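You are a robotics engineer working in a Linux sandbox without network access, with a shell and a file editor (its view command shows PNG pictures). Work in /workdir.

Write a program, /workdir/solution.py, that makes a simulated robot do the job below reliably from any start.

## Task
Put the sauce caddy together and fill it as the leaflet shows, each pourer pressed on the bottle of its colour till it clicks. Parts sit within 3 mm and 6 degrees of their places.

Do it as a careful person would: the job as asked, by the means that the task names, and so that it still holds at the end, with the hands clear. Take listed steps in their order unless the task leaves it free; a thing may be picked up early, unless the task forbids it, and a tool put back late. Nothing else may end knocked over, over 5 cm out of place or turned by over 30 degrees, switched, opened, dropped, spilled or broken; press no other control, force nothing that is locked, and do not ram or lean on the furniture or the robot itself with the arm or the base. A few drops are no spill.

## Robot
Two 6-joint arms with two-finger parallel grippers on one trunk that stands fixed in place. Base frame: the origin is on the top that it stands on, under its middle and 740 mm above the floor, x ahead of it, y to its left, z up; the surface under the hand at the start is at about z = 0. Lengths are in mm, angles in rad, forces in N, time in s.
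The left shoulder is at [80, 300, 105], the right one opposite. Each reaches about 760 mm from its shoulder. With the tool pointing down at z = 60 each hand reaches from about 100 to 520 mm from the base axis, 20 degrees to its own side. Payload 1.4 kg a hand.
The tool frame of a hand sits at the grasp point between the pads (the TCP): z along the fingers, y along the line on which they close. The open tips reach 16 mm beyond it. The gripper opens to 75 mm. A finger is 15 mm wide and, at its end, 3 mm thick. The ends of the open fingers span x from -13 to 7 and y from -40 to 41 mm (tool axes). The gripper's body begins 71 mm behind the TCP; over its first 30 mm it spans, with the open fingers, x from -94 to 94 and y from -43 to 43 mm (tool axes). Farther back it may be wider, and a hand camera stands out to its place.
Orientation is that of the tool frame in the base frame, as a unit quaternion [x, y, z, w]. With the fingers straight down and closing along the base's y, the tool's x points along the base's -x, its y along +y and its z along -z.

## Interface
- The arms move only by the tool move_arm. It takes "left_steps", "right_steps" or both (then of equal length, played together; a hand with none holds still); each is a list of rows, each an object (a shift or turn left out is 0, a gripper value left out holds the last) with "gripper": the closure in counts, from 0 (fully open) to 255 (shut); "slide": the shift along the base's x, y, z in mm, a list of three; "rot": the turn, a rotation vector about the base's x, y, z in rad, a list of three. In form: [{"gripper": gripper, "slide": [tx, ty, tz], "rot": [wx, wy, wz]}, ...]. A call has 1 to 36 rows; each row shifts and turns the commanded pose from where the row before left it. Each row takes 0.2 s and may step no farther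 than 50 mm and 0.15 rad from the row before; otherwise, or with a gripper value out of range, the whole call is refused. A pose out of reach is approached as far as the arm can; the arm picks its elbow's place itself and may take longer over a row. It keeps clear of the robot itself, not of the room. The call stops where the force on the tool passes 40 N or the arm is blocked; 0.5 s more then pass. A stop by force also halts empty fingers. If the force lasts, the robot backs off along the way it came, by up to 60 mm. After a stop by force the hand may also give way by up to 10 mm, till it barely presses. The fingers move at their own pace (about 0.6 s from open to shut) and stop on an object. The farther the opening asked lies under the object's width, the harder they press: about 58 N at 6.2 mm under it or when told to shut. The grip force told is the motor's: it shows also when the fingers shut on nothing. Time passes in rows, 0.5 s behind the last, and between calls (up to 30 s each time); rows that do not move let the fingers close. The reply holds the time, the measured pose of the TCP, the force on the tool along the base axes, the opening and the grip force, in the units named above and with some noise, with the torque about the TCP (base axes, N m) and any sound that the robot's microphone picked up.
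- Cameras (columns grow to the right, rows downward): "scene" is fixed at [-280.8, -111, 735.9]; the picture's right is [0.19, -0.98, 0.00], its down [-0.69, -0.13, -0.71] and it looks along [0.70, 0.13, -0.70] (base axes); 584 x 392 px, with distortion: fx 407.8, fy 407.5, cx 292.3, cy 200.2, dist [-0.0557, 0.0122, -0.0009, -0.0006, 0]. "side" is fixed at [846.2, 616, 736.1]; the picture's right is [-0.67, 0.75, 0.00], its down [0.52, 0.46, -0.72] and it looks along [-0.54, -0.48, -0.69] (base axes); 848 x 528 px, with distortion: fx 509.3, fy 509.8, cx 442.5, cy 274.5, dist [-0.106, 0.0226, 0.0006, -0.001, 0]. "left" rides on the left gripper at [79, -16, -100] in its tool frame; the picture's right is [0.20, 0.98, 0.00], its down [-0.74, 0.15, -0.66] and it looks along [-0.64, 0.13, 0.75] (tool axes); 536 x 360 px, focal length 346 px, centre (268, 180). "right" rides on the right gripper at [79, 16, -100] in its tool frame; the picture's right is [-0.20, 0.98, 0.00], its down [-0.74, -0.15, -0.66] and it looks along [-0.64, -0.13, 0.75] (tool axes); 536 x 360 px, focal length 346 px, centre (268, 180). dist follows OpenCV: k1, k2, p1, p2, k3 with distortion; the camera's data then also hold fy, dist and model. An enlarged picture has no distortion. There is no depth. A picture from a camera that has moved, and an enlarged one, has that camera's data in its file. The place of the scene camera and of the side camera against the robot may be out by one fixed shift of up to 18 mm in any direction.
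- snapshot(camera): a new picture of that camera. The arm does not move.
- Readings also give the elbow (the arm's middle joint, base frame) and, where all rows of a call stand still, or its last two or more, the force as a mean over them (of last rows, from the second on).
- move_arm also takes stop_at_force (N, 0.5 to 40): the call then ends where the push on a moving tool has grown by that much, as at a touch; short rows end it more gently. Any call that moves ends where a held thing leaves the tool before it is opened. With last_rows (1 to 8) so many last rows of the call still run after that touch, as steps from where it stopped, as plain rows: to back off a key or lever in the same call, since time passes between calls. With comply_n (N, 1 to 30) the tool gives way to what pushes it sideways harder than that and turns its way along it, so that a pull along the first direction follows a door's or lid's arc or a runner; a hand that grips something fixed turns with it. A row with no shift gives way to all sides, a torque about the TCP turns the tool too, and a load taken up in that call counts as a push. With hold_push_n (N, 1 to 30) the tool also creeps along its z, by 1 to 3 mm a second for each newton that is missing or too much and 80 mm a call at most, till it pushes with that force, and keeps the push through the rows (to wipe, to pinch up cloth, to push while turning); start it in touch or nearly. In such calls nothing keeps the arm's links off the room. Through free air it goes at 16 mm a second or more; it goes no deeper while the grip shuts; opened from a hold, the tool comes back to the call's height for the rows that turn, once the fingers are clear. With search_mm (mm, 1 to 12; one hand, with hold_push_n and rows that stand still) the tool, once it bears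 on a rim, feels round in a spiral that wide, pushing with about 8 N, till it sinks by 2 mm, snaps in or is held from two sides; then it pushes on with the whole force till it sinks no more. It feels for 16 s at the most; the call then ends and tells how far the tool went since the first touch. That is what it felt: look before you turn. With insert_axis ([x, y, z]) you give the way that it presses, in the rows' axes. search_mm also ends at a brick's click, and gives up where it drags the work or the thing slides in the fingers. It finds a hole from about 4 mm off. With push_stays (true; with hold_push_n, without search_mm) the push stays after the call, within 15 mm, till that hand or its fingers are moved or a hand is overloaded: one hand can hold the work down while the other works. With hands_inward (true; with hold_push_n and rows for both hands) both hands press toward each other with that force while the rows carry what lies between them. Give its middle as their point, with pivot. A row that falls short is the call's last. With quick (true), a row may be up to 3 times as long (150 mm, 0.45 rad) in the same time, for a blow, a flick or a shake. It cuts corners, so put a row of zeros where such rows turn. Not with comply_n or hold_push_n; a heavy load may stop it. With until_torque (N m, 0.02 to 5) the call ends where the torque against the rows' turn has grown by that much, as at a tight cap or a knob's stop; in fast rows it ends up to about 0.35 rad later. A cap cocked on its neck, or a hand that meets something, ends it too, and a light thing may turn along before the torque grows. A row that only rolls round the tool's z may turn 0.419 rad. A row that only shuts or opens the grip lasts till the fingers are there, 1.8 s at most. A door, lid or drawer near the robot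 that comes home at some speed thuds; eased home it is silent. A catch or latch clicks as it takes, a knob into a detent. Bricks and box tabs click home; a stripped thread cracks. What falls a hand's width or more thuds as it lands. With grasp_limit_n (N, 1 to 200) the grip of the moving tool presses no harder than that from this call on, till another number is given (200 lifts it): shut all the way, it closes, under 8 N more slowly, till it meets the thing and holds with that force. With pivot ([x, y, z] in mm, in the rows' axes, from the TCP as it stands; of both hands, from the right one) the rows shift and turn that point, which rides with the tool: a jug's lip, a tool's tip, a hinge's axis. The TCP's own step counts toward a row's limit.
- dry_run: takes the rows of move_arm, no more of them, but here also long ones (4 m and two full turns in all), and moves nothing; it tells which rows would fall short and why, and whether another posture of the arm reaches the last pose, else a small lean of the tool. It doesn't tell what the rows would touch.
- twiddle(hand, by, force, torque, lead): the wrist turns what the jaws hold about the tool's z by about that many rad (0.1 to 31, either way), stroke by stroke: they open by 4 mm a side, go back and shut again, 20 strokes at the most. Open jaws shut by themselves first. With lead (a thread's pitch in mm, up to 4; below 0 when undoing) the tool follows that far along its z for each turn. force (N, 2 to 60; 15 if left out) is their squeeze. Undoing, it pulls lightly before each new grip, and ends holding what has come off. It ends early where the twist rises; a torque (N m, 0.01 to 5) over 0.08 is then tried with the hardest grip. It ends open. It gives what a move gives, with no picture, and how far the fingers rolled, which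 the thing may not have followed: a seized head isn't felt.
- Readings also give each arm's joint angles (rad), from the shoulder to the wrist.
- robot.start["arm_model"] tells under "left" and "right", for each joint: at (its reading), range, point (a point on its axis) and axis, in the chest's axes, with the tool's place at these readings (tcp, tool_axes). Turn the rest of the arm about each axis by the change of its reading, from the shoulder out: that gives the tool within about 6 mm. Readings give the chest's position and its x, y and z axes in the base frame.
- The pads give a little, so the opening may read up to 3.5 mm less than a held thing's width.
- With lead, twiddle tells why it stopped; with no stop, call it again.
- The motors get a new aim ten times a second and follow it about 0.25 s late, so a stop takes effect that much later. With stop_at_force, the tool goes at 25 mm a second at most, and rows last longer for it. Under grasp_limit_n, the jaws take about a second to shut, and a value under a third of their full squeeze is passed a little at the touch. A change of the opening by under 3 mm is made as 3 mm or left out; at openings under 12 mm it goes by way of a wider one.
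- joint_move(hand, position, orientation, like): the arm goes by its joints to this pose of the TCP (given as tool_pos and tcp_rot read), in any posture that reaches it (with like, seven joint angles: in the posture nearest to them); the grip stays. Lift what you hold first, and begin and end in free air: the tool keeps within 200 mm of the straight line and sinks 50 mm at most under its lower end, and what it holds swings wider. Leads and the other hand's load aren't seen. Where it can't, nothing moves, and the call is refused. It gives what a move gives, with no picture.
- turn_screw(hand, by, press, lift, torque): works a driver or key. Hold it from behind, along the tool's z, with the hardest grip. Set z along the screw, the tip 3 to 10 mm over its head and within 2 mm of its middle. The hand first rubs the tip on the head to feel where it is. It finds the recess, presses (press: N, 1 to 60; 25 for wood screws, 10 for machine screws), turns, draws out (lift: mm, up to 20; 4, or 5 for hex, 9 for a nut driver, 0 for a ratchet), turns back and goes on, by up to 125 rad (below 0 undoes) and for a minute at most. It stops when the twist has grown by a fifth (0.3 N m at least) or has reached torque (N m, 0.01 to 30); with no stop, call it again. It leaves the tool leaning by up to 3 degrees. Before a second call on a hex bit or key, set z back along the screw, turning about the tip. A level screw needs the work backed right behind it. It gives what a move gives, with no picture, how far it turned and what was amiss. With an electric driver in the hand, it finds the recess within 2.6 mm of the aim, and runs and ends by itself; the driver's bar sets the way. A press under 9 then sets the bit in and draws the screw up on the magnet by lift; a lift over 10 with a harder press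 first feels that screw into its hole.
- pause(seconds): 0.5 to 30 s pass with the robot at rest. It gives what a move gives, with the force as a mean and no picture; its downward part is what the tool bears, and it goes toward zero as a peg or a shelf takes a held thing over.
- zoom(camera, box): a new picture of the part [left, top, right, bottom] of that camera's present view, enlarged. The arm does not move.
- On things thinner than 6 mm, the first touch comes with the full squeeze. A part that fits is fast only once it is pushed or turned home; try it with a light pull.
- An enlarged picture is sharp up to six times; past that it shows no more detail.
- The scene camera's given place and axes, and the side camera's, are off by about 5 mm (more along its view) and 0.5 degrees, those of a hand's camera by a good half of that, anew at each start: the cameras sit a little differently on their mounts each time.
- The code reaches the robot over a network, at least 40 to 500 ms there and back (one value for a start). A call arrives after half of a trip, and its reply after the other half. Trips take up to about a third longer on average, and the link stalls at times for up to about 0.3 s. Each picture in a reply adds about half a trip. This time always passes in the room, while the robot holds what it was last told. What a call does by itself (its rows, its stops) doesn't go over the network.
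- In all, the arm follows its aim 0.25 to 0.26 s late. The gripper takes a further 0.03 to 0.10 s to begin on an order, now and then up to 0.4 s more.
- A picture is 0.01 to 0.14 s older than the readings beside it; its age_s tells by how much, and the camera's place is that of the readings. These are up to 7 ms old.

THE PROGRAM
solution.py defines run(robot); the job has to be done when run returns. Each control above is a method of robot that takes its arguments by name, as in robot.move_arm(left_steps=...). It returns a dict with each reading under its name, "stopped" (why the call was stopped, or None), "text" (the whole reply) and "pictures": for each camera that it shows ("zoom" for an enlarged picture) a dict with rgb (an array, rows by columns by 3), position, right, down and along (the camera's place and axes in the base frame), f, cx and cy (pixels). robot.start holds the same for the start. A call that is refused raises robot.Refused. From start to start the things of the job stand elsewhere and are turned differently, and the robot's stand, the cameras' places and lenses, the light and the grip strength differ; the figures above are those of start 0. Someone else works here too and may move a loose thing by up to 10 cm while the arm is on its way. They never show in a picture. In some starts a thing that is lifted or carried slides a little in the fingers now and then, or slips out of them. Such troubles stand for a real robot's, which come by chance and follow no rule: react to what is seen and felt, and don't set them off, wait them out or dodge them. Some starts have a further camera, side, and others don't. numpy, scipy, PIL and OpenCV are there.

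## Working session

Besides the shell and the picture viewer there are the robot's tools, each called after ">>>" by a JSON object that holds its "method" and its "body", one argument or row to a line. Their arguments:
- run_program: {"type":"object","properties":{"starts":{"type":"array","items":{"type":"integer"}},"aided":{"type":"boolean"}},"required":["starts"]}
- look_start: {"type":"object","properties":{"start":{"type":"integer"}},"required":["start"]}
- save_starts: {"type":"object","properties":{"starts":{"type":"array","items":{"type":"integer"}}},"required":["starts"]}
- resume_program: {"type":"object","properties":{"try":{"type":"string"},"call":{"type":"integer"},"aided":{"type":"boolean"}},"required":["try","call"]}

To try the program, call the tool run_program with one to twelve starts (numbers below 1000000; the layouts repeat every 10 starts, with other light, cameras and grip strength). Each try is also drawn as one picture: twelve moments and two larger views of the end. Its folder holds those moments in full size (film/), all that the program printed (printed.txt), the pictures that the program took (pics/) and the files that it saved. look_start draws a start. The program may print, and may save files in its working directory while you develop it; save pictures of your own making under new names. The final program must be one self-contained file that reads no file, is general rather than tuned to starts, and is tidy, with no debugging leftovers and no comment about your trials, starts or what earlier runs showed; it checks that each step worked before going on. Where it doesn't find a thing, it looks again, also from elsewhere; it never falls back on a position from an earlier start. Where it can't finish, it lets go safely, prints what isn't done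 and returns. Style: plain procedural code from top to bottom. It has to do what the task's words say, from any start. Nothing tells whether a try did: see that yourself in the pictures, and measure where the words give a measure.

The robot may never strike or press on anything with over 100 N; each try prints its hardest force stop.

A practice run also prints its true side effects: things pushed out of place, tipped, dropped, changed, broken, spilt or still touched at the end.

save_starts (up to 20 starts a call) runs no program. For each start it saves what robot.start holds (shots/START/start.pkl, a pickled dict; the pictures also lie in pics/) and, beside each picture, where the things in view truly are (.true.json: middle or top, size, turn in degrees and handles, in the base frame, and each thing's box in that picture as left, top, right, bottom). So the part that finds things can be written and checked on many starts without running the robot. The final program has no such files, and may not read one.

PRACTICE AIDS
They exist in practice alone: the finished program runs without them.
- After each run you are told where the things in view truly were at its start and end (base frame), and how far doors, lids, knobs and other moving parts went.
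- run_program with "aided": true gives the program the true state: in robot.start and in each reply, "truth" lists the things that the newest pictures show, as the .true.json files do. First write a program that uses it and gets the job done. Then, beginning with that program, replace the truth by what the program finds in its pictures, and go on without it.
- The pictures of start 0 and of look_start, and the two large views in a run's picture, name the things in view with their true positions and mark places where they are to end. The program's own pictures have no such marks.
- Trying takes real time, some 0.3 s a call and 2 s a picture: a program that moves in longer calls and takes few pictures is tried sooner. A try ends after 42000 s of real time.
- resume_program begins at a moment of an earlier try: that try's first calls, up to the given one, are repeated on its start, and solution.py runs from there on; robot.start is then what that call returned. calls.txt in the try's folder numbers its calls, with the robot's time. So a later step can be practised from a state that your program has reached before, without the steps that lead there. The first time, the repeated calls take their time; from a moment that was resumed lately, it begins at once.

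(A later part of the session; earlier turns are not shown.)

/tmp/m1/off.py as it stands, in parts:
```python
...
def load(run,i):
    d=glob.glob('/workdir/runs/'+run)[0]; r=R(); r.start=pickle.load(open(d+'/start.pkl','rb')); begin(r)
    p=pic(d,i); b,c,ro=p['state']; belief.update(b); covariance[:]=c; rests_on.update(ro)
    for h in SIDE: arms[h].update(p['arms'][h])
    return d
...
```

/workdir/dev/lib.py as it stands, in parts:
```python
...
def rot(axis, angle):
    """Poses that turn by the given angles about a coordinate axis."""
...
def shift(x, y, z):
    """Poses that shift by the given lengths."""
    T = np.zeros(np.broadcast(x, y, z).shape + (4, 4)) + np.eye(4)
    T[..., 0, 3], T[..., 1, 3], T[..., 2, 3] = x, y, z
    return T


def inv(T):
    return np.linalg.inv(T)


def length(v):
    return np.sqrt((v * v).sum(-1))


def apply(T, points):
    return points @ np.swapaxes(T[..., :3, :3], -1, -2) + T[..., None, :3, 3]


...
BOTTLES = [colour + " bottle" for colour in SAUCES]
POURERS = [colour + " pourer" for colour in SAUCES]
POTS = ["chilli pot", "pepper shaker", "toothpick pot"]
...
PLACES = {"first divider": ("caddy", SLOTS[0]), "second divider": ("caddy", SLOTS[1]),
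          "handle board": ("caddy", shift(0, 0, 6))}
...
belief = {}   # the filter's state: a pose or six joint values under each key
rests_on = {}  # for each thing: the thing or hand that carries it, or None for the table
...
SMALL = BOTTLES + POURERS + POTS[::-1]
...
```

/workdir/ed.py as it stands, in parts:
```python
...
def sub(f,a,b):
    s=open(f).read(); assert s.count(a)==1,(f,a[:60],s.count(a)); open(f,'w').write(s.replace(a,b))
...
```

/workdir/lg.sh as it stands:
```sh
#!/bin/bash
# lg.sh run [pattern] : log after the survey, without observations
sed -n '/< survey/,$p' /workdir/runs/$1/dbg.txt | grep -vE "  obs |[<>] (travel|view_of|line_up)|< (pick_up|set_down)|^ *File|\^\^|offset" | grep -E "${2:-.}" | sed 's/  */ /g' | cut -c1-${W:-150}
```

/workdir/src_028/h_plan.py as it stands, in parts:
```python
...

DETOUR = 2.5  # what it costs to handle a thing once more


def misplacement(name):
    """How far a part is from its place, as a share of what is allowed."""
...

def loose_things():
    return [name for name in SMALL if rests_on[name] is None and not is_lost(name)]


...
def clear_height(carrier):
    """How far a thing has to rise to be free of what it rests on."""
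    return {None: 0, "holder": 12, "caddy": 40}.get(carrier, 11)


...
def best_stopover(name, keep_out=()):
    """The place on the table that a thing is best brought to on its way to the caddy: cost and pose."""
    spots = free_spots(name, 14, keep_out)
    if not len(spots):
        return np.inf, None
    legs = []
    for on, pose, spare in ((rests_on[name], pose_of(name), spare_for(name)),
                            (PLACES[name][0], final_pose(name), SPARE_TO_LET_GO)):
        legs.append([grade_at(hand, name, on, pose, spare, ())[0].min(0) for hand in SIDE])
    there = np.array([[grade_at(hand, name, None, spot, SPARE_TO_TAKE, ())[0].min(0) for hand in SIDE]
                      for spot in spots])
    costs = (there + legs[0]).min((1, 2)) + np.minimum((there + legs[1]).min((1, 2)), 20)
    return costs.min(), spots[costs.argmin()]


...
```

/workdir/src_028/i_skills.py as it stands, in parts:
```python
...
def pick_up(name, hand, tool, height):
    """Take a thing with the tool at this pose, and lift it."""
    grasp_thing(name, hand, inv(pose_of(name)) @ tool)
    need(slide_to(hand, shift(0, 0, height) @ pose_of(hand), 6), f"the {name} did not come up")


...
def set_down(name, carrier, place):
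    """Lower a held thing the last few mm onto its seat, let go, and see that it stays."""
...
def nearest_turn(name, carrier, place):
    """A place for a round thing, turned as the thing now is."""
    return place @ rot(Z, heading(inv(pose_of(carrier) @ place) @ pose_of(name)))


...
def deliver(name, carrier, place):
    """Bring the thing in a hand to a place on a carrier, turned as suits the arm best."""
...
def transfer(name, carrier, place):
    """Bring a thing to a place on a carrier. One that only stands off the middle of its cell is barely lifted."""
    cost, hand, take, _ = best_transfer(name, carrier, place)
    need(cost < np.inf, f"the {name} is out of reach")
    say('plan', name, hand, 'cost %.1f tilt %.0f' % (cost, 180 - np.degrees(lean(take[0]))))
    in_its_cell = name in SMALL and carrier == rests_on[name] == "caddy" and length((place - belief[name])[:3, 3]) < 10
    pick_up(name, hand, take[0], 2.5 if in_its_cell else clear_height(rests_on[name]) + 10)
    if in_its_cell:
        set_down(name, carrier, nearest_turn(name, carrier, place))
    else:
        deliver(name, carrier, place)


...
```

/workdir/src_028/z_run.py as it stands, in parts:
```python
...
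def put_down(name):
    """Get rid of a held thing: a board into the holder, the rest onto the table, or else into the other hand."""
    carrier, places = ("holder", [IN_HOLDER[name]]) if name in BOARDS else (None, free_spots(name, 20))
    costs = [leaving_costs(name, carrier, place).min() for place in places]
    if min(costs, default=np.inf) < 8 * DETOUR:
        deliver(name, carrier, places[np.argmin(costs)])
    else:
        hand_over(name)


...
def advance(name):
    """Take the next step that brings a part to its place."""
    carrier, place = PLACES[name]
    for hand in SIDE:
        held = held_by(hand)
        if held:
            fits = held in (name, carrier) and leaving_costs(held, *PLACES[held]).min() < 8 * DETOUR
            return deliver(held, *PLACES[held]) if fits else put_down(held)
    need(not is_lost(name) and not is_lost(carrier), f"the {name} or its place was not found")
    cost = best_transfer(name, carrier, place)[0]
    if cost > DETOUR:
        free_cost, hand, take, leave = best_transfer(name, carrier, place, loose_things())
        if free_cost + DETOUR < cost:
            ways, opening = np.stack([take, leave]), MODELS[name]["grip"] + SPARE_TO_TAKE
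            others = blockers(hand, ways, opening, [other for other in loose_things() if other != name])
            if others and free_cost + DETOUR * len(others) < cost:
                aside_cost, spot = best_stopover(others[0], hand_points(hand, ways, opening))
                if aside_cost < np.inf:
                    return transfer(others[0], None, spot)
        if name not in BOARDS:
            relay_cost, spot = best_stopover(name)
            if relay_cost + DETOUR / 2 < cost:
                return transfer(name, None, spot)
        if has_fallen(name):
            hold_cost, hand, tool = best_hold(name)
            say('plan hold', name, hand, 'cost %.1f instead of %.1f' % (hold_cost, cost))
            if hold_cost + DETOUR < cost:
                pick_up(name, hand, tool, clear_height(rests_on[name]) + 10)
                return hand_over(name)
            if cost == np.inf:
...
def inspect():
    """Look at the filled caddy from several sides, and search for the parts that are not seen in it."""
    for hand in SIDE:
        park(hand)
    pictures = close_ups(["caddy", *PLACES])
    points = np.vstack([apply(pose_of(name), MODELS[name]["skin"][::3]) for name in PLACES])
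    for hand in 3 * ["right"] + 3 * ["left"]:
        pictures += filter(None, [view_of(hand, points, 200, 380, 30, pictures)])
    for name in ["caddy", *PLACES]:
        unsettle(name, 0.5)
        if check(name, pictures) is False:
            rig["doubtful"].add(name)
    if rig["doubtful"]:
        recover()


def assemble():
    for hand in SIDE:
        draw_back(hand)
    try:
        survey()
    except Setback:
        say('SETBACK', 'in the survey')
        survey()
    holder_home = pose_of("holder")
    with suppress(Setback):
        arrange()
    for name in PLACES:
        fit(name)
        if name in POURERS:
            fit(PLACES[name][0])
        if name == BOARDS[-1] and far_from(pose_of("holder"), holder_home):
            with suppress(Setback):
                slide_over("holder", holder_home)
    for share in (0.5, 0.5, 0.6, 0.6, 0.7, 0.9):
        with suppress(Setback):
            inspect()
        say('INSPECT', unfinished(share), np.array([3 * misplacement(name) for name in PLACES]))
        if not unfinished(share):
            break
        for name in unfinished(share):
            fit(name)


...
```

```bash
cd /workdir/dev; python3 t41.py '02[4-8]*' | tail -32; python3 -c "
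import json,glob
for f in sorted(glob.glob('/workdir/shots/[0-4]/pics/*scene*.true.json')):
    j=json.load(open(f)); j=j if isinstance(j,list) else j.get('things',j)
    print([t for t in j if t['name']=='caddy'])
"
```

```text
024_start56 2  0.4, 0.0 |  0.5, 0.5 |  1.1,-0.6 |  0.3,-0.1 |  0.5,-1.0 |  1.0,-0.8 sig [0.24 0.28]
024_start61 2 -0.8,-0.4 | -0.6,-0.4 | -0.6,-0.1 |  0.1,-0.5 |  0.2,-0.4 |  0.4,-0.2 sig [0.25 0.23]
024_start63 2 -0.4,-1.2 | -0.6,-0.2 |  0.2,-0.3 | -0.0,-1.1 | -0.3,-0.6 | -0.1,-0.4 sig [0.24 0.28]
024_start73 1 -0.0, 0.1 | -0.1, 0.0 |  0.2, 1.1 |  0.6,-1.1 |  0.0,-0.8 |  0.3, 0.4 sig [0.29 0.28]
025_start70 1 -0.0,-0.2 | -0.1,-0.1 | -0.3, 0.1 | -0.2,-0.9 | -0.3,-1.2 |  0.1,-1.4 sig [0.26 0.29]
025_start81 1 -0.5,-0.5 | -0.6,-0.1 |  0.2,-0.5 | -0.3,-1.2 |  0.5,-0.9 |  0.6,-0.7 sig [0.28 0.3 ]
025_start84 1  0.5,-0.5 |  0.7,-0.5 |  1.0,-0.6 |  0.5,-1.1 | -0.3,-0.1 |  0.8,-0.7 sig [0.27 0.38]
025_start85 1 -0.2,-0.4 |  0.1,-0.0 |  0.4, 0.2 |  0.1,-0.7 |  0.3, 0.1 |  0.6, 0.1 sig [0.4 0.4]
025_start87 1 -0.6, 0.2 | -0.6, 0.3 | -0.2, 0.2 | -0.9,-0.3 | -0.5,-1.2 | -0.1,-0.7 sig [0.29 0.38]
025_start88 1 -0.0,-0.2 | -0.3,-0.6 |  0.1,-1.7 | -0.6, 0.1 | -0.5,-1.2 |  0.2,-1.9 sig [0.26 0.29]
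027_start21 2  0.1, 0.1 |  0.5,-0.7 |  0.8,-0.3 | -0.1,-0.2 | -0.4,-1.0 |  0.2,-1.2 sig [0.25 0.25]
027_start22 2 -0.2,-0.6 |  0.2, 0.1 |  0.3, 0.4 | -0.4,-1.0 |  0.2,-0.9 | -0.1,-0.0 sig [0.23 0.29]
027_start23 2 -0.4,-0.6 | -0.3, 0.1 |  0.2, 0.4 | -0.2,-1.1 | -0.2,-0.7 |  1.0,-0.0 sig [0.24 0.21]
028_start110 2 -0.1,-0.3 |  0.9,-0.3 |  0.1, 0.1 | -0.4,-0.6 |  0.1,-0.9 |  1.1,-0.4 sig [0.25 0.23]
028_start111 2 -0.5,-0.3 | -0.3, 0.2 | -0.5,-0.1 | -0.3,-0.5 |  0.0,-0.4 | -0.1,-0.6 sig [0.26 0.23]
028_start112 2  0.2,-1.0 |  0.1,-1.3 | -0.3,-0.9 | -0.3,-0.9 |  0.7,-1.6 | -0.3,-1.1 sig [0.25 0.25]
028_start114 2  0.0, 0.3 |  0.1,-0.5 |  0.3,-0.7 | -0.2,-0.3 |  0.7,-0.9 |  0.9,-0.4 sig [0.24 0.24]
028_start115 2 -0.3,-0.5 | -0.2,-0.3 |  0.1,-0.1 | -0.7,-1.3 | -0.4,-0.9 |  0.6,-0.9 sig [0.26 0.25]
028_start116 2 -0.8,-0.6 | -0.5,-0.2 | -0.2, 0.5 | -0.0,-0.9 |  0.3,-0.8 |  0.7,-0.3 sig [0.26 0.24]
028_start118 2 -0.3,-0.7 | -0.0,-1.1 |  0.2,-1.5 | -0.4,-0.4 | -0.5,-0.7 | -0.5,-1.2 sig [0.23 0.26]
028_start119 2 -0.4,-1.4 | -0.0, 0.4 |  0.5,-0.8 |  0.6,-0.8 |  0.7,-1.2 |  0.8,-1.2 sig [0.22 0.23]
028_start121 2 -0.1,-0.5 |  0.2, 0.1 |  0.1, 0.5 |  0.1,-0.4 |  0.0,-0.5 |  0.0,-0.2 sig [0.28 0.24]
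028_start123 2 -0.6,-0.6 | -1.0,-0.4 |  0.1,-0.4 | -0.1,-0.9 |  0.1,-0.7 |  0.0,-0.5 sig [0.25 0.24]
red bottle belief-true mean [-0.21 -0.43] sd [0.34 0.42]  true off mean [0.23 0.37] sd [0.63 0.84] max 2.1
blue bottle belief-true mean [-0.08 -0.22] sd [0.44 0.43]  true off mean [0.22 0.45] sd [0.83 0.95] max 2.2
yellow bottle belief-true mean [ 0.17 -0.23] sd [0.41 0.65]  true off mean [0.01 0.4 ] sd [0.83 0.85] max 2.0
chilli pot belief-true mean [-0.13 -0.7 ] sd [0.38 0.38]  true off mean [0.14 0.91] sd [0.8  0.94] max 3.0
pepper shaker belief-true mean [ 0.04 -0.79] sd [0.39 0.38]  true off mean [-0.09  0.61] sd [0.82 0.65] max 2.1
toothpick pot belief-true mean [ 0.36 -0.63] sd [0.45 0.53]  true off mean [-0.27  0.37] sd [0.84 0.73] max 1.9
[{'name': 'caddy', 'centre': [515.0, 100.0, 23.0], 'size': [187.0, 129.0, 46.0], 'yaw': 48.0, 'tilt': 0, 'foot_top_z': [0.0, 46.0], 'box': [234, 143, 314, 212]}]
[{'name': 'caddy', 'centre': [453.0, -60.0, 23.0], 'size': [187.0, 129.0, 46.0], 'yaw': 30.0, 'tilt': 0, 'foot_top_z': [0.0, 46.0], 'box': [225, 193, 318, 261]}]
[{'name': 'caddy', 'centre': [334.0, 119.0, 23.0], 'size': [187.0, 129.0, 46.0], 'yaw': 121.0, 'tilt': 0, 'foot_top_z': [0.0, 46.0], 'box': [211, 130, 304, 208]}]
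[{'name': 'caddy', 'centre': [437.0, 26.0, 23.0], 'size': [187.0, 129.0, 46.0], 'yaw': -89.0, 'tilt': 0, 'foot_top_z': [0.0, 46.0], 'box': [251, 197, 351, 271]}]
[{'name': 'caddy', 'centre': [404.0, -106.0, 23.0], 'size': [187.0, 129.0, 46.0], 'yaw': 50.0, 'tilt': 0, 'foot_top_z': [0.0, 46.0], 'box': [233, 155, 292, 236]}]
```

```bash
cd /workdir; sed -n 330,600p src/e_vision.py
```

```text
        for name, picture, pose, information in sightings:
            slope, miss = sensitivity(picture, name), to_step(inv(seen_from(picture, name)) @ pose)
            noise = FIT_FLOOR + slope[:, slack] * first_doubts[slack] ** 2 @ slope[:, slack].T
            weight = information @ np.linalg.inv(np.eye(6) + noise @ information)
            weighted = slope[:, free].T @ weight / (1 + miss @ weight @ miss / limit)
            total, pull = total + weighted @ slope[:, free], pull + weighted @ miss
        step = np.zeros(len(covariance))
        step[free] = np.linalg.solve(total, pull)
        for key in belief:
            belief[key] = nudged(belief[key], step[SPAN[key]])
    covariance[:] = np.diag(first_doubts ** 2)
    covariance[np.ix_(free, free)] = 2 * np.linalg.inv(total)


def close_ups(names):
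    """Pictures of these things by each fixed camera that has a view of the first."""
    points = np.vstack([apply(pose_of(name), MODELS[name]["skin"]) for name in names])
    middle = (points.min(0) + points.max(0)) / 2
    cameras = [c for c in rig["fixed"] if visible_outline(names[0], planned_picture(c, rig["shots"][c]))]
    pictures = [take_picture(camera, middle, length(points - middle).max()) for camera in cameras]
    return [picture for picture in pictures if picture]


def candidates(name, pictures):
    """The upright poses, on the table or the caddy's floor, at which the pictures best show a thing."""
    model, parts = MODELS[name], {part: inv(pose_of(name)) @ pose_of(part) for part in [name] + carried_by(name)}
    small, size = "profile" in model, length(model["skin"][:, :2]).max()
    turns = np.arange(1 if small else 8) * np.pi / 4
    in_caddy = small & (abs(apply(inv(pose_of("caddy")), TABLE)) < (93, 64, 50)).all(1)
    floors = TABLE + np.outer(in_caddy, (0, 0, 6))
    spots = floors + model["paint"].mean(0) * (0, 0, 1)
    cameras, hits = [inv(camera_pose(picture)) for picture in pictures], 0
    for picture, camera in zip(pictures, cameras):
        pixels = project(picture, apply(camera, spots))
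        hits = hits + tint(picture, pixels, model["colour"]) * in_frame(picture, pixels)
    solids = STAND + solids_of([other for other in rests_on if other not in parts])
    free = np.min([distance(spots, solid) for solid in solids], 0) > 13
    chosen = chance.permutation(np.flatnonzero(free & ((hits > 0.3) | (model["colour"] == "white"))))
    if name in rig["last seen"]:
        chosen = chosen[np.argsort(length(spots[chosen] - rig["last seen"][name][:3, 3]))]
    chosen = chosen[:16000 // len(turns) // len(parts)]
    if not len(chosen):
        return []
    floors, spots, sights = floors[chosen], spots[chosen], []
    for picture, camera in zip(pictures, cameras):
        eye = inv(camera)[:3, 3]
        behind = eye + (spots - eye) * (eye[2] - floors[:, 2:] - 2) / (eye[2] - spots[:, 2:])
        sights.append(in_sight(picture, behind if small and name not in rig["last seen"] else spots, parts))
    sights = np.array(sights)

    def score(places, index):
        total, poses = np.zeros(len(places)), shift(*places[:, :3].T) @ rot(Z, places[:, 3])
        for picture, camera, shown in zip(pictures, cameras, sights[:, index]):
            if shown.any():
                for part, pose in parts.items():
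                    total[shown] += likeness(part, picture, camera @ poses[shown] @ pose)
        return total / len(parts) - 0.08 * sights[:, index].sum(0)

    index = np.repeat(np.arange(len(spots)), len(turns))
    places = np.c_[floors[index], np.tile(turns, len(spots))]
    scores, found = score(places, index), []
    while len(found) < 8 and scores.max() > 0.03:
        k = scores.argmax()
        best = places[k]
        for scale in (0.1,) if small else (0.3, 0.12, 0.05):
            tries = best + scale * chance.normal(size=(100, 4)) * (size, size, 0, 0 if small else 1.2)
            marks = score(tries, np.full(len(tries), index[k]))
            best = tries[marks.argmax()]
        found.append((marks.max(), shift(*best[:3]) @ rot(Z, best[3])))
        scores[(length(places[:, :2] - places[k, :2]) < max(size, 35)) & (places[:, 3] == places[k, 3])] = 0
    return [pose for _, pose in sorted(found, key=lambda entry: -entry[0])]


def traces(name, pictures, low, high, step):
    """A grid of points, and how much of a thing's colour the pictures show at each that no known thing explains."""
    colour, axes = MODELS[name]["colour"], [np.arange(a, b, step) for a, b in zip(low, high)]
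    points, tints = grid(*axes), []
    for picture in pictures:
        pixels = project(picture, apply(inv(camera_pose(picture)), points))
        shown, values = in_frame(picture, pixels), np.zeros(len(points), "f4")
        values[shown] = tint(picture, pixels[shown], colour)
        tints.append(1.25 * values / (values + 0.25) - 0.4)
    hits = np.argsort(-sum(tints))[:15000]
    total, count, alike = 0, 1.5, solids_of([other for other in rests_on if MODELS[other]["colour"] == colour])
    for picture, values in zip(pictures, tints):
        eye = camera_pose(picture)[:3, 3]
        weights = in_sight(picture, points[hits]) * (1.0 if picture["camera"] in SIDE else 0.6)
        explained = np.any([shadowed(2 * points[hits] - eye, eye, solid) for solid in alike], 0)
        total, count = total + weights * np.minimum(values[hits], ~explained), count + weights
    field = np.full(len(points), -0.2)
    field[hits] = total / count
    return points, field.reshape([len(axis) for axis in axes])


def likeliest_spot(name, pictures):
    """Where in the room the pictures show most of a lost thing's colour, not far from where it was last seen."""
    size = length(np.ptp(shell(name), axis=0))
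    step = 7 if size < 60 else 9
    points, field = traces(name, pictures, TABLE.min(0) + 5, TABLE.max(0) + (0, 0, 130), step)
    amounts = uniform_filter(np.maximum(field, 0) ** 2, int(size / step / 2) + 1, mode="constant").ravel()
    return points[(amounts / (1 + (length(points[:, :2] - rig["last seen"][name][:2, 3]) / 200) ** 2)).argmax()]


def tumbled(name, pictures):
    """The poses in which a thing that may have fallen best matches the colours and edges of the pictures."""
    spot, centring = likeliest_spot(name, pictures), shift(*-shell(name).mean(0))
    size = length(apply(centring, shell(name))).max()
    low, step = np.maximum(spot - 1.5 * size - 10, (-np.inf, -np.inf, 0)), max(2.5, size / 16)
    points, field = traces(name, pictures, low, spot + 1.5 * size + 10, step)
    near = points[length(points - spot) < size][::20]
    details = [in_sight(picture, near).mean() * min(2, picture["f"] / length(camera_pose(picture)[:3, 3] - spot))
               for picture in pictures]
    views = [pictures[k] for k in np.argsort(details)[-5:]]

    def score(poses, by_edges):
        cells = (apply(poses @ centring, shell(name)) - low) / step
        marks = map_coordinates(field, cells.reshape(-1, 3).T, order=1, cval=-0.3).reshape(len(poses), -1).mean(1)
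        for view in views if by_edges else []:
            marks += contour_likeness(name, view, inv(camera_pose(view)) @ poses @ centring) / len(views)
        return marks

    weights = np.maximum(field.ravel(), 0) ** 2 + 1e-9
    poses = shift(*chance.choice(points, 3000, p=weights / weights.sum()).T)
    poses[:, :3, :3] = Rotation.from_quat(chance.normal(size=(len(poses), 4))).as_matrix()
    scores = score(poses, False)
    for kept, count, scale in ((300, 10, 0.25), (150, 20, 0.15), (50, 40, 0.1), (25, 40, 0.05), (25, 30, 0.03)):
        poses = poses[np.argsort(-scores)[:kept]]
        if kept == 50:
            poses = np.concatenate([poses, poses @ rot(X, np.pi)])
        steps = scale * chance.normal(size=(len(poses), count, 6)) * np.repeat((size / 2, 1), 3)
        steps[:, 0] = 0
        tries = poses[:, None] @ from_step(steps.reshape(-1, 6)).reshape(-1, count, 4, 4)
        marks = score(tries.reshape(-1, 4, 4), scale < 0.2).reshape(-1, count)
        poses, scores = tries[np.arange(len(tries)), marks.argmax(1)], marks.max(1)
    found = []
    for pose in poses[np.argsort(-scores)]:
        if all(lean(inv(other) @ pose) > 0.3 or length((other - pose)[:3, 3]) > size / 4 for other in found):
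            found.append(pose)
    return np.array(found[:5]) @ centring


def on_table(mm, degrees=0.0, pose=np.eye(4)):
    """Sigmas for a thing that slides and turns on a level top, in its own axes."""
    return (sigmas((mm, mm, 0.1), (0.05, 0.05, degrees)).reshape(2, 3) ** 2 @ pose[:3, :3] ** 2).ravel() ** 0.5


def rack():
    for board, place in IN_HOLDER.items():
        put(board, "holder", place, sigmas((2, 0.5, 0.2), (1, 0.1, 0.4)))


def what_is_under(name, pose):
    """The caddy or the holder if a part at this pose is over it, else None."""
    middle = apply(pose, shell(name)).mean(0)
    for carrier in ("caddy", "holder") if name in PLACES else ():
        if (abs(apply(inv(pose_of(carrier)), middle[None])[0, :2]) < MODELS[carrier]["skin"].max(0)[:2]).all():
            return carrier
    return None


def guesses(name, pictures):
    """Where a lost thing may be, the likeliest first: what it rests on, its pose, and the sigmas."""
    last = rig["last seen"].get(name)
    if name in PLACES and last is not None:
        seats = [PLACES[name]] + ([("holder", IN_HOLDER[name])] if name in BOARDS else [])
        for carrier, place in seats:
            if length((pose_of(carrier) @ place - last)[:2, 3]) < 80:
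                yield carrier, pose_of(carrier) @ place, sigmas((1.5, 1.5 if name in SMALL else 0.7, 0.3), 0.3)
        for pose in tumbled(name, pictures):
            yield what_is_under(name, pose), pose, sigmas(3, 6)
    for pose in [] if name in BOARDS else candidates(name, pictures)[:8 if last is None else 4]:
        if name == "caddy" and last is not None and np.cos(heading(pose) - heading(last)) < 0:
            pose = pose @ rot(Z, np.pi)
        yield "caddy" if pose[2, 3] > 3 else None, pose, on_table(6, 0 if name in SMALL else 6)


def search(name, pictures, least):
    """Find a lost thing: the guess is kept whose outline fits best, if more than the least share of it does."""
    before = remember()
    best = (least, before)
    for carrier, pose, sigma in guesses(name, pictures):
        put(name, carrier, inv(pose_of(carrier)) @ pose, sigma)
        parts = [name] + carried_by(name)
        views = [picture for picture in pictures if visible_outline(name, picture)]
        views += close_ups(parts) if len(views) < 5 else []
        share = confirm(name, views)
        if share:
            shares = [share] + [confirm(part, views) for part in parts[1:]]
            share = np.mean([share for share in shares if share is not None])
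            best = (share + 0.02, remember()) if share > best[0] else best
        say('guess', name, carrier, 'lean %.0f' % np.degrees(lean(pose_of(name))), pose_of(name)[:3, 3], share)
        recall(before)
        if best[0] > FITS_WELL - 0.03:
            break
    recall(best[1])
    return not is_lost(name)


def place_leaflet(guess, pictures):
    """Fit the leaflet's outline from a guess, and learn nothing else from it."""
    before = remember()
    put("leaflet", None, guess, on_table(15, 2))
    confirm("leaflet", pictures)
    pose = pose_of("leaflet")
    recall(before)
    put("leaflet", None, pose, on_table(0))


def find_leaflet(pictures):
    """Find the leaflet, which faces the work, by its coloured drawings on white paper."""
    drawings, paper, round_it = MODELS["leaflet"]["marks"]
    looks = []
    for picture in pictures:
        pixels = grid(*map(np.arange, picture["size"]))
        tone = tones(picture["rgb"]) - picture["grey"]
        warm = np.clip((tone[..., 0] - tone[..., 1] - 0.1) / 0.2, 0, 1).T
        looks.append((picture, warm, tint(picture, pixels, "white").reshape(warm.shape)))

    def score(places):
        total = 0
        for picture, warm, white in looks:
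            poses = inv(camera_pose(picture)) @ shift(places[:, 0], places[:, 1], 0) @ rot(Z, places[:, 2])
            for points, image in ((drawings, warm), (paper, 0.7 * white - warm), (round_it, -0.3 * white - 0.5 * warm)):
                pixels = project(picture, apply(poses, points))
                column, row = cell_of(picture, pixels)
                total = total + (image[column, row] * in_frame(picture, pixels)).mean(1)
        return total / len(looks)

    places = grid(np.arange(200, 900, 20), np.arange(-520, 600, 20), np.arange(-0.9, 0.91, 0.12))
    places[:, 2] += np.arctan2(places[:, 1], places[:, 0] - 330) - np.pi / 2
    places = places[length(places[:, :2] - (300, 0)) > 250]
    for scale in (1.0, 0.5, 0.2):
        scores = np.concatenate([score(part) for part in np.array_split(places, 10)])
        leaders = places[np.argsort(-scores)[:30]]
        places = np.repeat(leaders, 40, 0) + scale * chance.normal(size=(1200, 3)) * (10, 10, 0.05)
    if scores.max() < 0.25:
        return False
    place_leaflet(shift(*leaders[0, :2], 0) @ rot(Z, leaders[0, 2]), pictures)
    return True


def label_side(pictures):
    """Above 0 if the pictures show the caddy's red label on its -y side, below 0 if on the other."""
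    vote = 0.0
    for picture in pictures:
        for s in (-1, 1):
            spots = apply(pose_of("caddy"), grid(np.linspace(-50, 50, 21), [65 * s], (16, 19, 27, 30)))
            pixels = project(picture, apply(inv(camera_pose(picture)), spots[in_sight(picture, spots)]))
            facing = inv(seen_from(picture, "caddy"))[:3, 3] - (0, 64 * s, 23)
            if len(pixels) > 20 and s * facing[1] > 0.15 * length(facing):
                vote -= s * np.mean(tint(picture, pixels, "red") - 0.5 * tint(picture, pixels, "bamboo"))
    return vote
```

```bash
cd /workdir/dev; cat > t57.py <<'E'
from off import *
import os
o=[];dv=[]
for d in sorted(glob.glob('/workdir/runs/02[0-8]_start*')):
    if not os.path.exists(d+'/end.pkl') or 'filled' not in open(d+'/printed.txt').read(): continue
    last=int(sorted(glob.glob(d+'/p[0-9]*.pkl'))[-1][-7:-4]); tr=pickle.load(open(d+'/p%03d.pkl'%last,'rb'))['truth']
    T={t['name']:t for t in tr}
    if 'caddy' not in T or 'handle board' not in T: continue
    C=shift(*T['caddy']['centre'][:2],0)@rot(Z,np.radians(T['caddy']['yaw']))
    o.append(apply(inv(C),np.array([T['handle board']['centre']],float))[0])
    dv+=[apply(inv(C),np.array([t['centre']],float))[0] for t in tr if t['name']=='divider']
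o=np.array(o);dv=np.array(dv);print(len(o),o.mean(0),o.std(0)/len(o)**.5, len(dv),dv.mean(0),dv.std(0))
E
python3 t57.py
```

```text
30 [ 0.12  0.45 81.  ] [0.1  0.09 0.  ] 60 [-0.02  0.52 26.  ] [29.49  0.35  0.  ]
```

```bash
cd /workdir
./lg.sh 028_start117 'SETBACK|JUMP|SCORE|INSPECT|guess|plan|placed|DROP|FAILED' | tail -22; grep -n "second divider" runs/028_start117/dbg.txt | sed -n '/^/p' | awk -F: '$1>0' | tail -60 | head -45 | cut -c1-170
```

```text
1263 SETBACK the second divider can't be taken as it lies
1263 plan hold second divider None cost inf instead of inf
1263 SETBACK the second divider can't be taken as it lies
1263 plan hold second divider None cost inf instead of inf
1263 SETBACK the second divider can't be taken as it lies
1263 plan hold second divider None cost inf instead of inf
1263 SETBACK the second divider can't be taken as it lies
1263 plan hold second divider None cost inf instead of inf
1263 SETBACK the second divider can't be taken as it lies
1263 plan hold second divider None cost inf instead of inf
1263 SETBACK the second divider can't be taken as it lies
1263 plan hold second divider None cost inf instead of inf
1263 SETBACK the second divider can't be taken as it lies
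1263 plan hold second divider None cost inf instead of inf
1263 SETBACK the second divider can't be taken as it lies
1263 plan hold second divider None cost inf instead of inf
1263 SETBACK the second divider can't be taken as it lies
1263 plan hold second divider None cost inf instead of inf
1263 SETBACK the second divider can't be taken as it lies
1263 plan hold second divider None cost inf instead of inf
1263 SETBACK the second divider can't be taken as it lies
1263 SCORE fir 0.5 sec 0.9 han 0.0 red 1.1 blu 1.6 yel 1.2 red 1.2 blu 1.7 yel 1.3 chi 1.2 pep 2.0 too 1.5
482: 366   obs 100 left second divider OK sup 0.82 d2 0 n 56 step [ 0.1 -0.   0.1  0.  -0.   0. ] sig [1.  0.3 0.6]
487: 371   obs 105 scene second divider OK sup 0.84 d2 2 n 150 step [ 0.6 -0.4  0.5  0.  -0.   0. ] sig [1.7 3.8 3.3]
488: 371   obs 107 right second divider OK sup 0.80 d2 1 n 151 step [ 0.1 -0.2  0.  -0.   0.  -0. ] sig [0.6 0.9 1. ]
489: 371   obs 104 left second divider OK sup 0.83 d2 0 n 56 step [-0. -0. -0. -0. -0. -0.] sig [0.9 0.3 0.6]
490: 376 lined second divider bel [ 0.7  1.1 45.7] lean 0.1 true [ 1.3 -0.5 45. ] tilt 0 0 F [ 0.  -0.2 -0.6]
491: 378  feel second divider bel [ 0.7  0.8 45.3] lean 0.2 true [ 1.3 -0.5 45. ] tilt 0 0 F [ 0.6 -0.5  0.3]
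492: 379  feel second divider bel [ 0.4  0.9 43.3] lean 0.1 true [ 1.3 -0.5 43. ] tilt 0 0 F [-1.7  0.9 -0.5]
493: 380  feel second divider bel [ 0.8  0.8 42.7] lean 0.2 true [ 1.3 -0.5 43. ] tilt 0 0 F [0.2 0.  0.5]
494: 381  feel second divider bel [ 0.5  1.6 40.6] lean 0.1 true [ 1.3  0.5 40. ] tilt 0 0 F [ 1.1 -0.8  0.5]
495: 382  feel second divider bel [ 1.3  0.7 40.4] lean 0.1 true [ 2.3 -0.5 40. ] tilt 0 0 F [-2.1  1.3 -0.8]
496: 384  feel second divider bel [ 0.9  0.4 39. ] lean 0.1 true [ 2.3 -0.5 39. ] tilt 0 0 F [-0.1  0.1  2. ]
497: 385  feel second divider bel [ 1.   1.5 36.7] lean 0.2 true [ 1.3 -0.5 36. ] tilt 0 0 F [ 1.9 -1.5  0.8]
498: 386  feel second divider bel [ 0.3  1.  36. ] lean 0.2 true [ 0.3 -0.5 36. ] tilt 0 0 F [-2.1  1.2 -0.7]
499: 387  feel second divider bel [ 0.4  1.2 34.5] lean 0.2 true [-0.7 -0.5 34. ] tilt 0 0 F [ 2.2 -0.9  0.2]
500: 389 lowered second divider bel [1.3 0.8 5.5] lean 0.2 true [ 0.3 -0.5  5. ] tilt 0 0 F [ 1.1 -0.9  1.1]
502: 389 > set_down second divider caddy
503: 390 seated second divider bel [ 0.9 -0.2  0.6] lean 0.1 true [ 0.3 -0.5  0. ] tilt 0 0 F [-2.3  2.   1.9]
508: 393   obs 109 scene second divider OK sup 0.84 d2 2 n 129 step [ 0.1 -1.2  0.9  0.3 -0.1  0.1] sig [2.2 4.8 4.4]
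509: 393   obs 111 right second divider OK sup 0.82 d2 1 n 137 step [-0.1 -0.2  0.2 -0.  -0.  -0. ] sig [0.7 1.1 1.3]
510: 393   obs 108 left second divider OK sup 0.76 d2 2 n 51 step [ 0.1 -0.4 -0.3 -0.   0.1  0. ] sig [1.  0.4 0.6]
511: 393 placed second divider bel [ 0.2 -0.3 -0. ] lean 0.2 true [ 0.3 -0.6  0. ] tilt 0 0
1338:1253   obs 316 left second divider OK sup 0.67 d2 1 n 48 step [-0.5 -0.  -0.2 -0.   0.1 -0. ] sig [1.1 2.4 2.3]
1339:1253   obs 316 left second divider OK sup 0.69 d2 2 n 48 step [-1.2 -0.3 -0.3 -0.2  0.2  0.1] sig [1.3 2.3 2.2]
1340:1253   obs 316 left second divider OK sup 0.70 d2 1 n 48 step [-1.5  0.1  0.6 -0.7  0.9  0.2] sig [3.6 2.5 2.9]
1341:1253   obs 316 left second divider OK sup 0.80 d2 9 n 48 step [ -2.2  -0.8  -9.7 -12.8   1.4  -1. ] sig [8.4 3.3 5.3]
1427:1253 INSPECT ['second divider'] [0.4 8.2 0.7 0.4 1.4 0.4 0.  0.  0.  0.1 0.6 0.5]
1428:1253 plan hold second divider None cost inf instead of inf
1429:1253 SETBACK the second divider can't be taken as it lies
1432:1263 JUMP second divider [4.9 0.2 8.6] on caddy at [373.0, -14.0, 26.0] tilt 0
1454:1263 plan hold second divider None cost inf instead of inf
1455:1263 SETBACK the second divider can't be taken as it lies
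1477:1263 plan hold second divider None cost inf instead of inf
1478:1263 SETBACK the second divider can't be taken as it lies
1500:1263 plan hold second divider None cost inf instead of inf
1501:1263 SETBACK the second divider can't be taken as it lies
1523:1263 plan hold second divider None cost inf instead of inf
1524:1263 SETBACK the second divider can't be taken as it lies
1546:1263 plan hold second divider None cost inf instead of inf
1547:1263 SETBACK the second divider can't be taken as it lies
1569:1263 plan hold second divider None cost inf instead of inf
1570:1263 SETBACK the second divider can't be taken as it lies
1592:1263 plan hold second divider None cost inf instead of inf
1593:1263 SETBACK the second divider can't be taken as it lies
1615:1263 plan hold second divider None cost inf instead of inf
1616:1263 SETBACK the second divider can't be taken as it lies
```

```bash
cd /workdir; for r in runs/028_start*; do echo $r $(grep -h INSPECT $r/dbg.txt | head -2 | cut -c1-150); done; cat dev/mock.py | head -80
```

```text
runs/028_start110 842 INSPECT [] [0.1 0.4 0.3 0.5 1.2 0.7 0. 0. 0. 0.7 0.9 1. ]
runs/028_start111 1090 INSPECT ['blue bottle'] [0.6 0.2 0.4 0.6 1.6 1.4 0. 0. 0. 1. 0.6 0.2] 1155 INSPECT ['blue bottle'] [0.7 0.4 0.3 0.6 1.9 1.5 0. 0. 0. 0.9 0.6 0.5]
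runs/028_start112 998 INSPECT ['red bottle', 'blue bottle'] [0.4 0.6 0.3 1.6 1.7 0.9 0. 0. 0. 0.8 0.7 0.6] 1132 INSPECT [] [0.5 0.5 0.5 1.4 1.1 0.7 0. 0. 0. 0.9 0.7 0.6]
runs/028_start113 1205 INSPECT ['blue bottle'] [0.2 0.4 0.7 1.5 1.9 1.4 0. 0. 0. 0.2 0.9 1.4] 1269 INSPECT ['red bottle'] [0.2 0.2 1. 1.7 0.6 1.4 0. 0. 0. 0.3 0.8 1.3]
runs/028_start114 1417 INSPECT ['yellow bottle'] [0.3 0.4 0.7 0.7 0.9 1.6 0. 0. 0. 1. 1. 0.1] 1505 INSPECT [] [0.3 0.5 0.6 0.9 1. 1. 0. 0. 0. 1.1 1.1 0.2]
runs/028_start115 949 INSPECT ['blue bottle', 'pepper shaker'] [0.5 0.4 0.2 1. 1.8 0.7 0. 0. 0. 1.2 1.5 0.9] 1014 INSPECT ['blue bottle', 'pepper shaker'] [0.4 0.3 0.4 1.1 1.8 0.8 0. 0. 0. 1.2 1.6 0.9]
runs/028_start116 964 INSPECT [] [0.5 0.6 0.1 0.9 1.3 0.7 0. 0. 0. 0.4 1.3 1.2]
runs/028_start117 1253 INSPECT ['second divider'] [0.4 8.2 0.7 0.4 1.4 0.4 0. 0. 0. 0.1 0.6 0.5]
runs/028_start118 1157 INSPECT ['blue bottle'] [0.2 0.3 0.8 1.2 1.8 0.7 0. 0. 0. 1.1 0.2 1.2] 1240 INSPECT [] [0.3 0.3 0.9 1.3 0.5 0.8 0. 0. 0. 1.1 0.1 1.2]
runs/028_start119 920 INSPECT ['pepper shaker'] [0.8 0.5 0.9 0.7 0.8 0.4 0. 0. 0. 0.7 1.7 0.8] 1035 INSPECT [] [0.9 0.5 0.5 0.8 1.1 0.3 0. 0. 0. 0.7 1.1 0.5]
runs/028_start121 1267 INSPECT ['red bottle'] [0.4 0.2 0.7 1.7 0.8 0.2 0. 0. 0. 1.1 0.4 1.3] 1366 INSPECT ['red bottle'] [0.4 0.2 0.8 1.8 1.1 0.3 0. 0. 0. 1.2 0.1 1.4]
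runs/028_start123 1292 INSPECT [] [0.4 0.3 0.3 1.4 0.6 0.4 0. 0. 0. 1.4 0.6 1. ]
# kinematic rehearsal of the whole job on made-up layouts: mock.py half first last [v]
import sys,time,traceback
from off import *
def layout(seed):
    g=np.random.default_rng(seed); U=g.uniform; world(0)
    for n in SMALL: put(n,None,NOWHERE,on_table(1))
    gap=lambda P,names: np.min([distance(P,so) for so in solids_of(names)])
    skin=lambda n: apply(pose_of(n),MODELS[n]['skin'])
    while True:
        L=inv(shift(U(310,555),U(-510,-335),0)@rot(Z,np.radians(U(133,185))))
        H=L@shift(U(-390,-125),U(-450,-275),0)@rot(Z,np.radians(U(-24,16))); C=L@shift(U(-130,110),U(-540,-210),0)@rot(Z,U(-3.14,3.14))
        for n,P in (('leaflet',L),('holder',H),('caddy',C)): put(n,None,P,on_table(1))
        hs=length(abs(H[:2,3])-(80,300))
        if 440<hs<700 and 560<length(H[:2,3])<745 and 345<length(C[:2,3])<535 and gap(skin('caddy'),['leaflet'])>45 and gap(skin('caddy'),['holder'])>75 and gap(skin('holder'),['leaflet'])>68 and abs(H[1,3])<440 and C[1,3]<340: break
    pts=[]
    for n in SMALL:
        while True:
            p=np.array([[U(-65,575),U(-260,330),15]]); sh=length(abs(p[0,:2])-(80,300))
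            if 112<sh<550 and length(p[0,:2])>86 and all(length(p[0]-q)>58 for q in pts) and gap(p,['caddy'])>50 and gap(p,['holder'])>75 and gap(p,['leaflet'])>38 and min(distance(p,so)[0] for so in STAND)>45: break
        pts.append(p[0]); put(n,None,shift(*p[0,:2],0),on_table(1))
class Mock:
    class Refused(Exception): pass
    def __init__(s): s.T={h:tool_at(h,PARKED[h]) for h in SIDE}; s.w={h:75. for h in SIDE}; s.t=0; s.target=None
    def reply(s):
        r=dict(stopped=None,time=s.t)
        for h in SIDE: r.update({h+'_joint angles':np.insert(angles_for(h,s.T[h])[0],2,0),h+'_tool_pos':s.T[h][:3,3],h+'_force':[0,0,0],h+'_width':s.w[h],h+'_grasp_force':0})
        return r
    def move_arm(s,**k):
        for h in SIDE:
            for row in k.get(h+'_steps',[]):
                st=np.r_[row.get('slide',[0,0,0]),row.get('rot',[0,0,0])]; s.t+=.2
                if length(st[:3])>50 or length(st[3:])>.15: log.append('REFUSED %s'%st); raise s.Refused('row')
                s.T[h]=stepped(s.T[h],st); q,reach=angles_for(h,s.T[h])
                if min(freedom(h,q),reach)<-.5: log.append('LIMIT %s %.1f %s'%(h,min(freedom(h,q),reach),[f.name for f in traceback.extract_stack()[-6:-2]]))
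                if 'gripper' in row: s.w[h]=75*(1-row['gripper']/255) if row['gripper']<255 else s.target-1
        return s.reply()
log=[]; V='v' in sys.argv
def say(*a):
    t=' '.join(map(str,a))
    if V: print(t,flush=True)
    if a[0] in ('SETBACK','plan drag'): log.append(t[:60])
    if a[0]=='plan': cnt.append(a[1]); worst.append((float(a[3].split()[1]),a[1]))
lib.say=say; lib.relative=lambda *a: None
lib.look=lambda *a,**k: True; lib.check=lambda *a: True; lib.tiles=lambda: []; lib.close_ups=lambda n: []; lib.take_picture=lambda c,*a: planned_picture(c,rig['shots'][c])
lib.survey=lambda: None; lib.draw_back=lambda h: None; lib.press_on=lambda *a: True; lib.begin=lambda r: None; lib.unsettle=lambda *a: None
_th=lib.take_hold
def take_hold(name,hand,grasp): rig['robot'].target=width_at(name,grasp); return _th(name,hand,grasp)
lib.take_hold=take_hold
if __name__=='__main__':
  half,a,b=map(int,sys.argv[1:4])
  for seed in range(a+half,b,2):
    world(seed) if seed<10 else layout(seed)
    R_=Mock(); rig['robot']=R_; log.clear(); cnt=[]; worst=[(0,'')]; lib.chance=np.random.default_rng(seed)
    for h in SIDE: arms[h]['aim']=R_.T[h]
    note(R_.reply()); t0=time.process_time(); C0,H0=pose_of('caddy'),pose_of('holder'); out=[]; lib.print=lambda *a: out.append(' '.join(map(str,a)))
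    try: lib.run(R_)
    except Exception: out.append(traceback.format_exc()[-400:])
    print(seed,'OK' if out[0].startswith('The caddy') and not far_from(pose_of('holder'),H0) else 'FAIL '+' '.join(out)[:120],'cad',ps(C0),ps(pose_of('caddy')),'hold',ps(H0),'moves',len(cnt),'worst %.1f %s'%max(worst),'cpu %.0f'%(time.process_time()-t0),[l for l in dict.fromkeys(log) if 'drag' not in l][:4],flush=True)
```

```bash
cd /workdir; cat > e_tmp.py <<'E'
from ed import *
sub('h_plan.py','''def loose_things():''','''def in_its_cell(name):
    carrier, place = PLACES[name]
    return name in SMALL and rests_on[name] == carrier == "caddy" and length((place - belief[name])[:3, 3]) < 10


def loose_things():''')
sub('i_skills.py','''    in_its_cell = name in SMALL and carrier == rests_on[name] == "caddy" and length((place - belief[name])[:3, 3]) < 10
    pick_up(name, hand, take[0], 2.5 if in_its_cell else clear_height(rests_on[name]) + 10)
    if in_its_cell:
        set_down(name, carrier, nearest_turn(name, carrier, place))
    else:
        deliver(name, carrier, place)
''','''    if carrier == "caddy" and in_its_cell(name):
        pick_up(name, hand, take[0], 2.5)
        set_down(name, carrier, nearest_turn(name, carrier, place))
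    else:
        pick_up(name, hand, take[0], clear_height(rests_on[name]) + 10)
        deliver(name, carrier, place)
''')
sub('z_run.py','''    if cost > DETOUR:
        free_cost''','''    if in_its_cell(name):
        if cost > 3 * DETOUR and misplacement(name) < (0.7 if cost < np.inf else 0.9):
            return None  # it is near enough not to risk an awkward grasp
    elif cost > DETOUR:
        free_cost''')
sub('z_run.py','if relay_cost + DETOUR / 2 < cost:','if relay_cost + DETOUR / 2 < min(cost, OUT_OF_REACH):')
sub('h_plan.py','''DETOUR = 2.5  # what it costs to handle a thing once more
''','''DETOUR = 2.5  # what it costs to handle a thing once more
OUT_OF_REACH = 20.0  # from this cost on, a move counts as one that can't be made
''')
sub('h_plan.py','np.minimum((there + legs[1]).min((1, 2)), 20)','np.minimum((there + legs[1]).min((1, 2)), OUT_OF_REACH)')
sub('z_run.py','min(costs, default=np.inf) < 8 * DETOUR','min(costs, default=np.inf) < OUT_OF_REACH')
sub('z_run.py','.min() < 8 * DETOUR','.min() < OUT_OF_REACH')
sub('z_run.py','''    """Look at the filled caddy from several sides, and search for the parts that are not seen in it."""''','''    """Look at the filled caddy from several sides, and search for the parts that are not seen in it.

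    The dividers are hidden by now; they can't come out from under the handle board.
    """''')
sub('z_run.py','''    for name in ["caddy", *PLACES]:
        unsettle''','''    for name in ["caddy", "handle board", *BOTTLES, *POURERS, *POTS]:
        unsettle''')
sub('z_run.py','for share in (0.5, 0.5, 0.6, 0.6, 0.7, 0.9):','for share in (0.6, 0.6, 0.7, 0.7, 0.9):')
E
python3 e_tmp.py && ./build.sh dbg; ./two.sh mock.py 0 10
```

```text
0 OK cad (515,100,48) (359,177,27) hold (537,388,-157) moves 12 worst 1.2 red bottle cpu 29 []
2 OK cad (334,119,121) (334,119,121) hold (535,435,-153) moves 12 worst 1.2 blue bottle cpu 17 []
4 OK cad (404,-106,50) (331,-54,88) hold (633,59,176) moves 12 worst 2.7 handle board cpu 35 []
6 OK cad (455,135,41) (332,183,91) hold (525,431,-146) moves 13 worst 2.4 blue bottle cpu 32 []
8 OK cad (293,331,-14) (293,331,-14) hold (605,399,-139) moves 12 worst 3.4 handle board cpu 17 []
1 OK cad (453,-60,30) (363,-106,25) hold (732,-108,166) moves 13 worst 2.2 pepper shaker cpu 38 []
3 OK cad (437,26,-89) (390,-94,-140) hold (701,34,166) moves 13 worst 8.0 first divider cpu 32 []
5 OK cad (428,27,-177) (428,27,-177) hold (662,112,-158) moves 12 worst 2.5 blue pourer cpu 28 []
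7 OK cad (401,-17,173) (401,-17,173) hold (717,22,173) moves 12 worst 2.8 blue bottle cpu 21 []
9 OK cad (360,129,-56) (325,114,9) hold (564,-134,172) moves 12 worst 2.2 toothpick pot cpu 31 []
```

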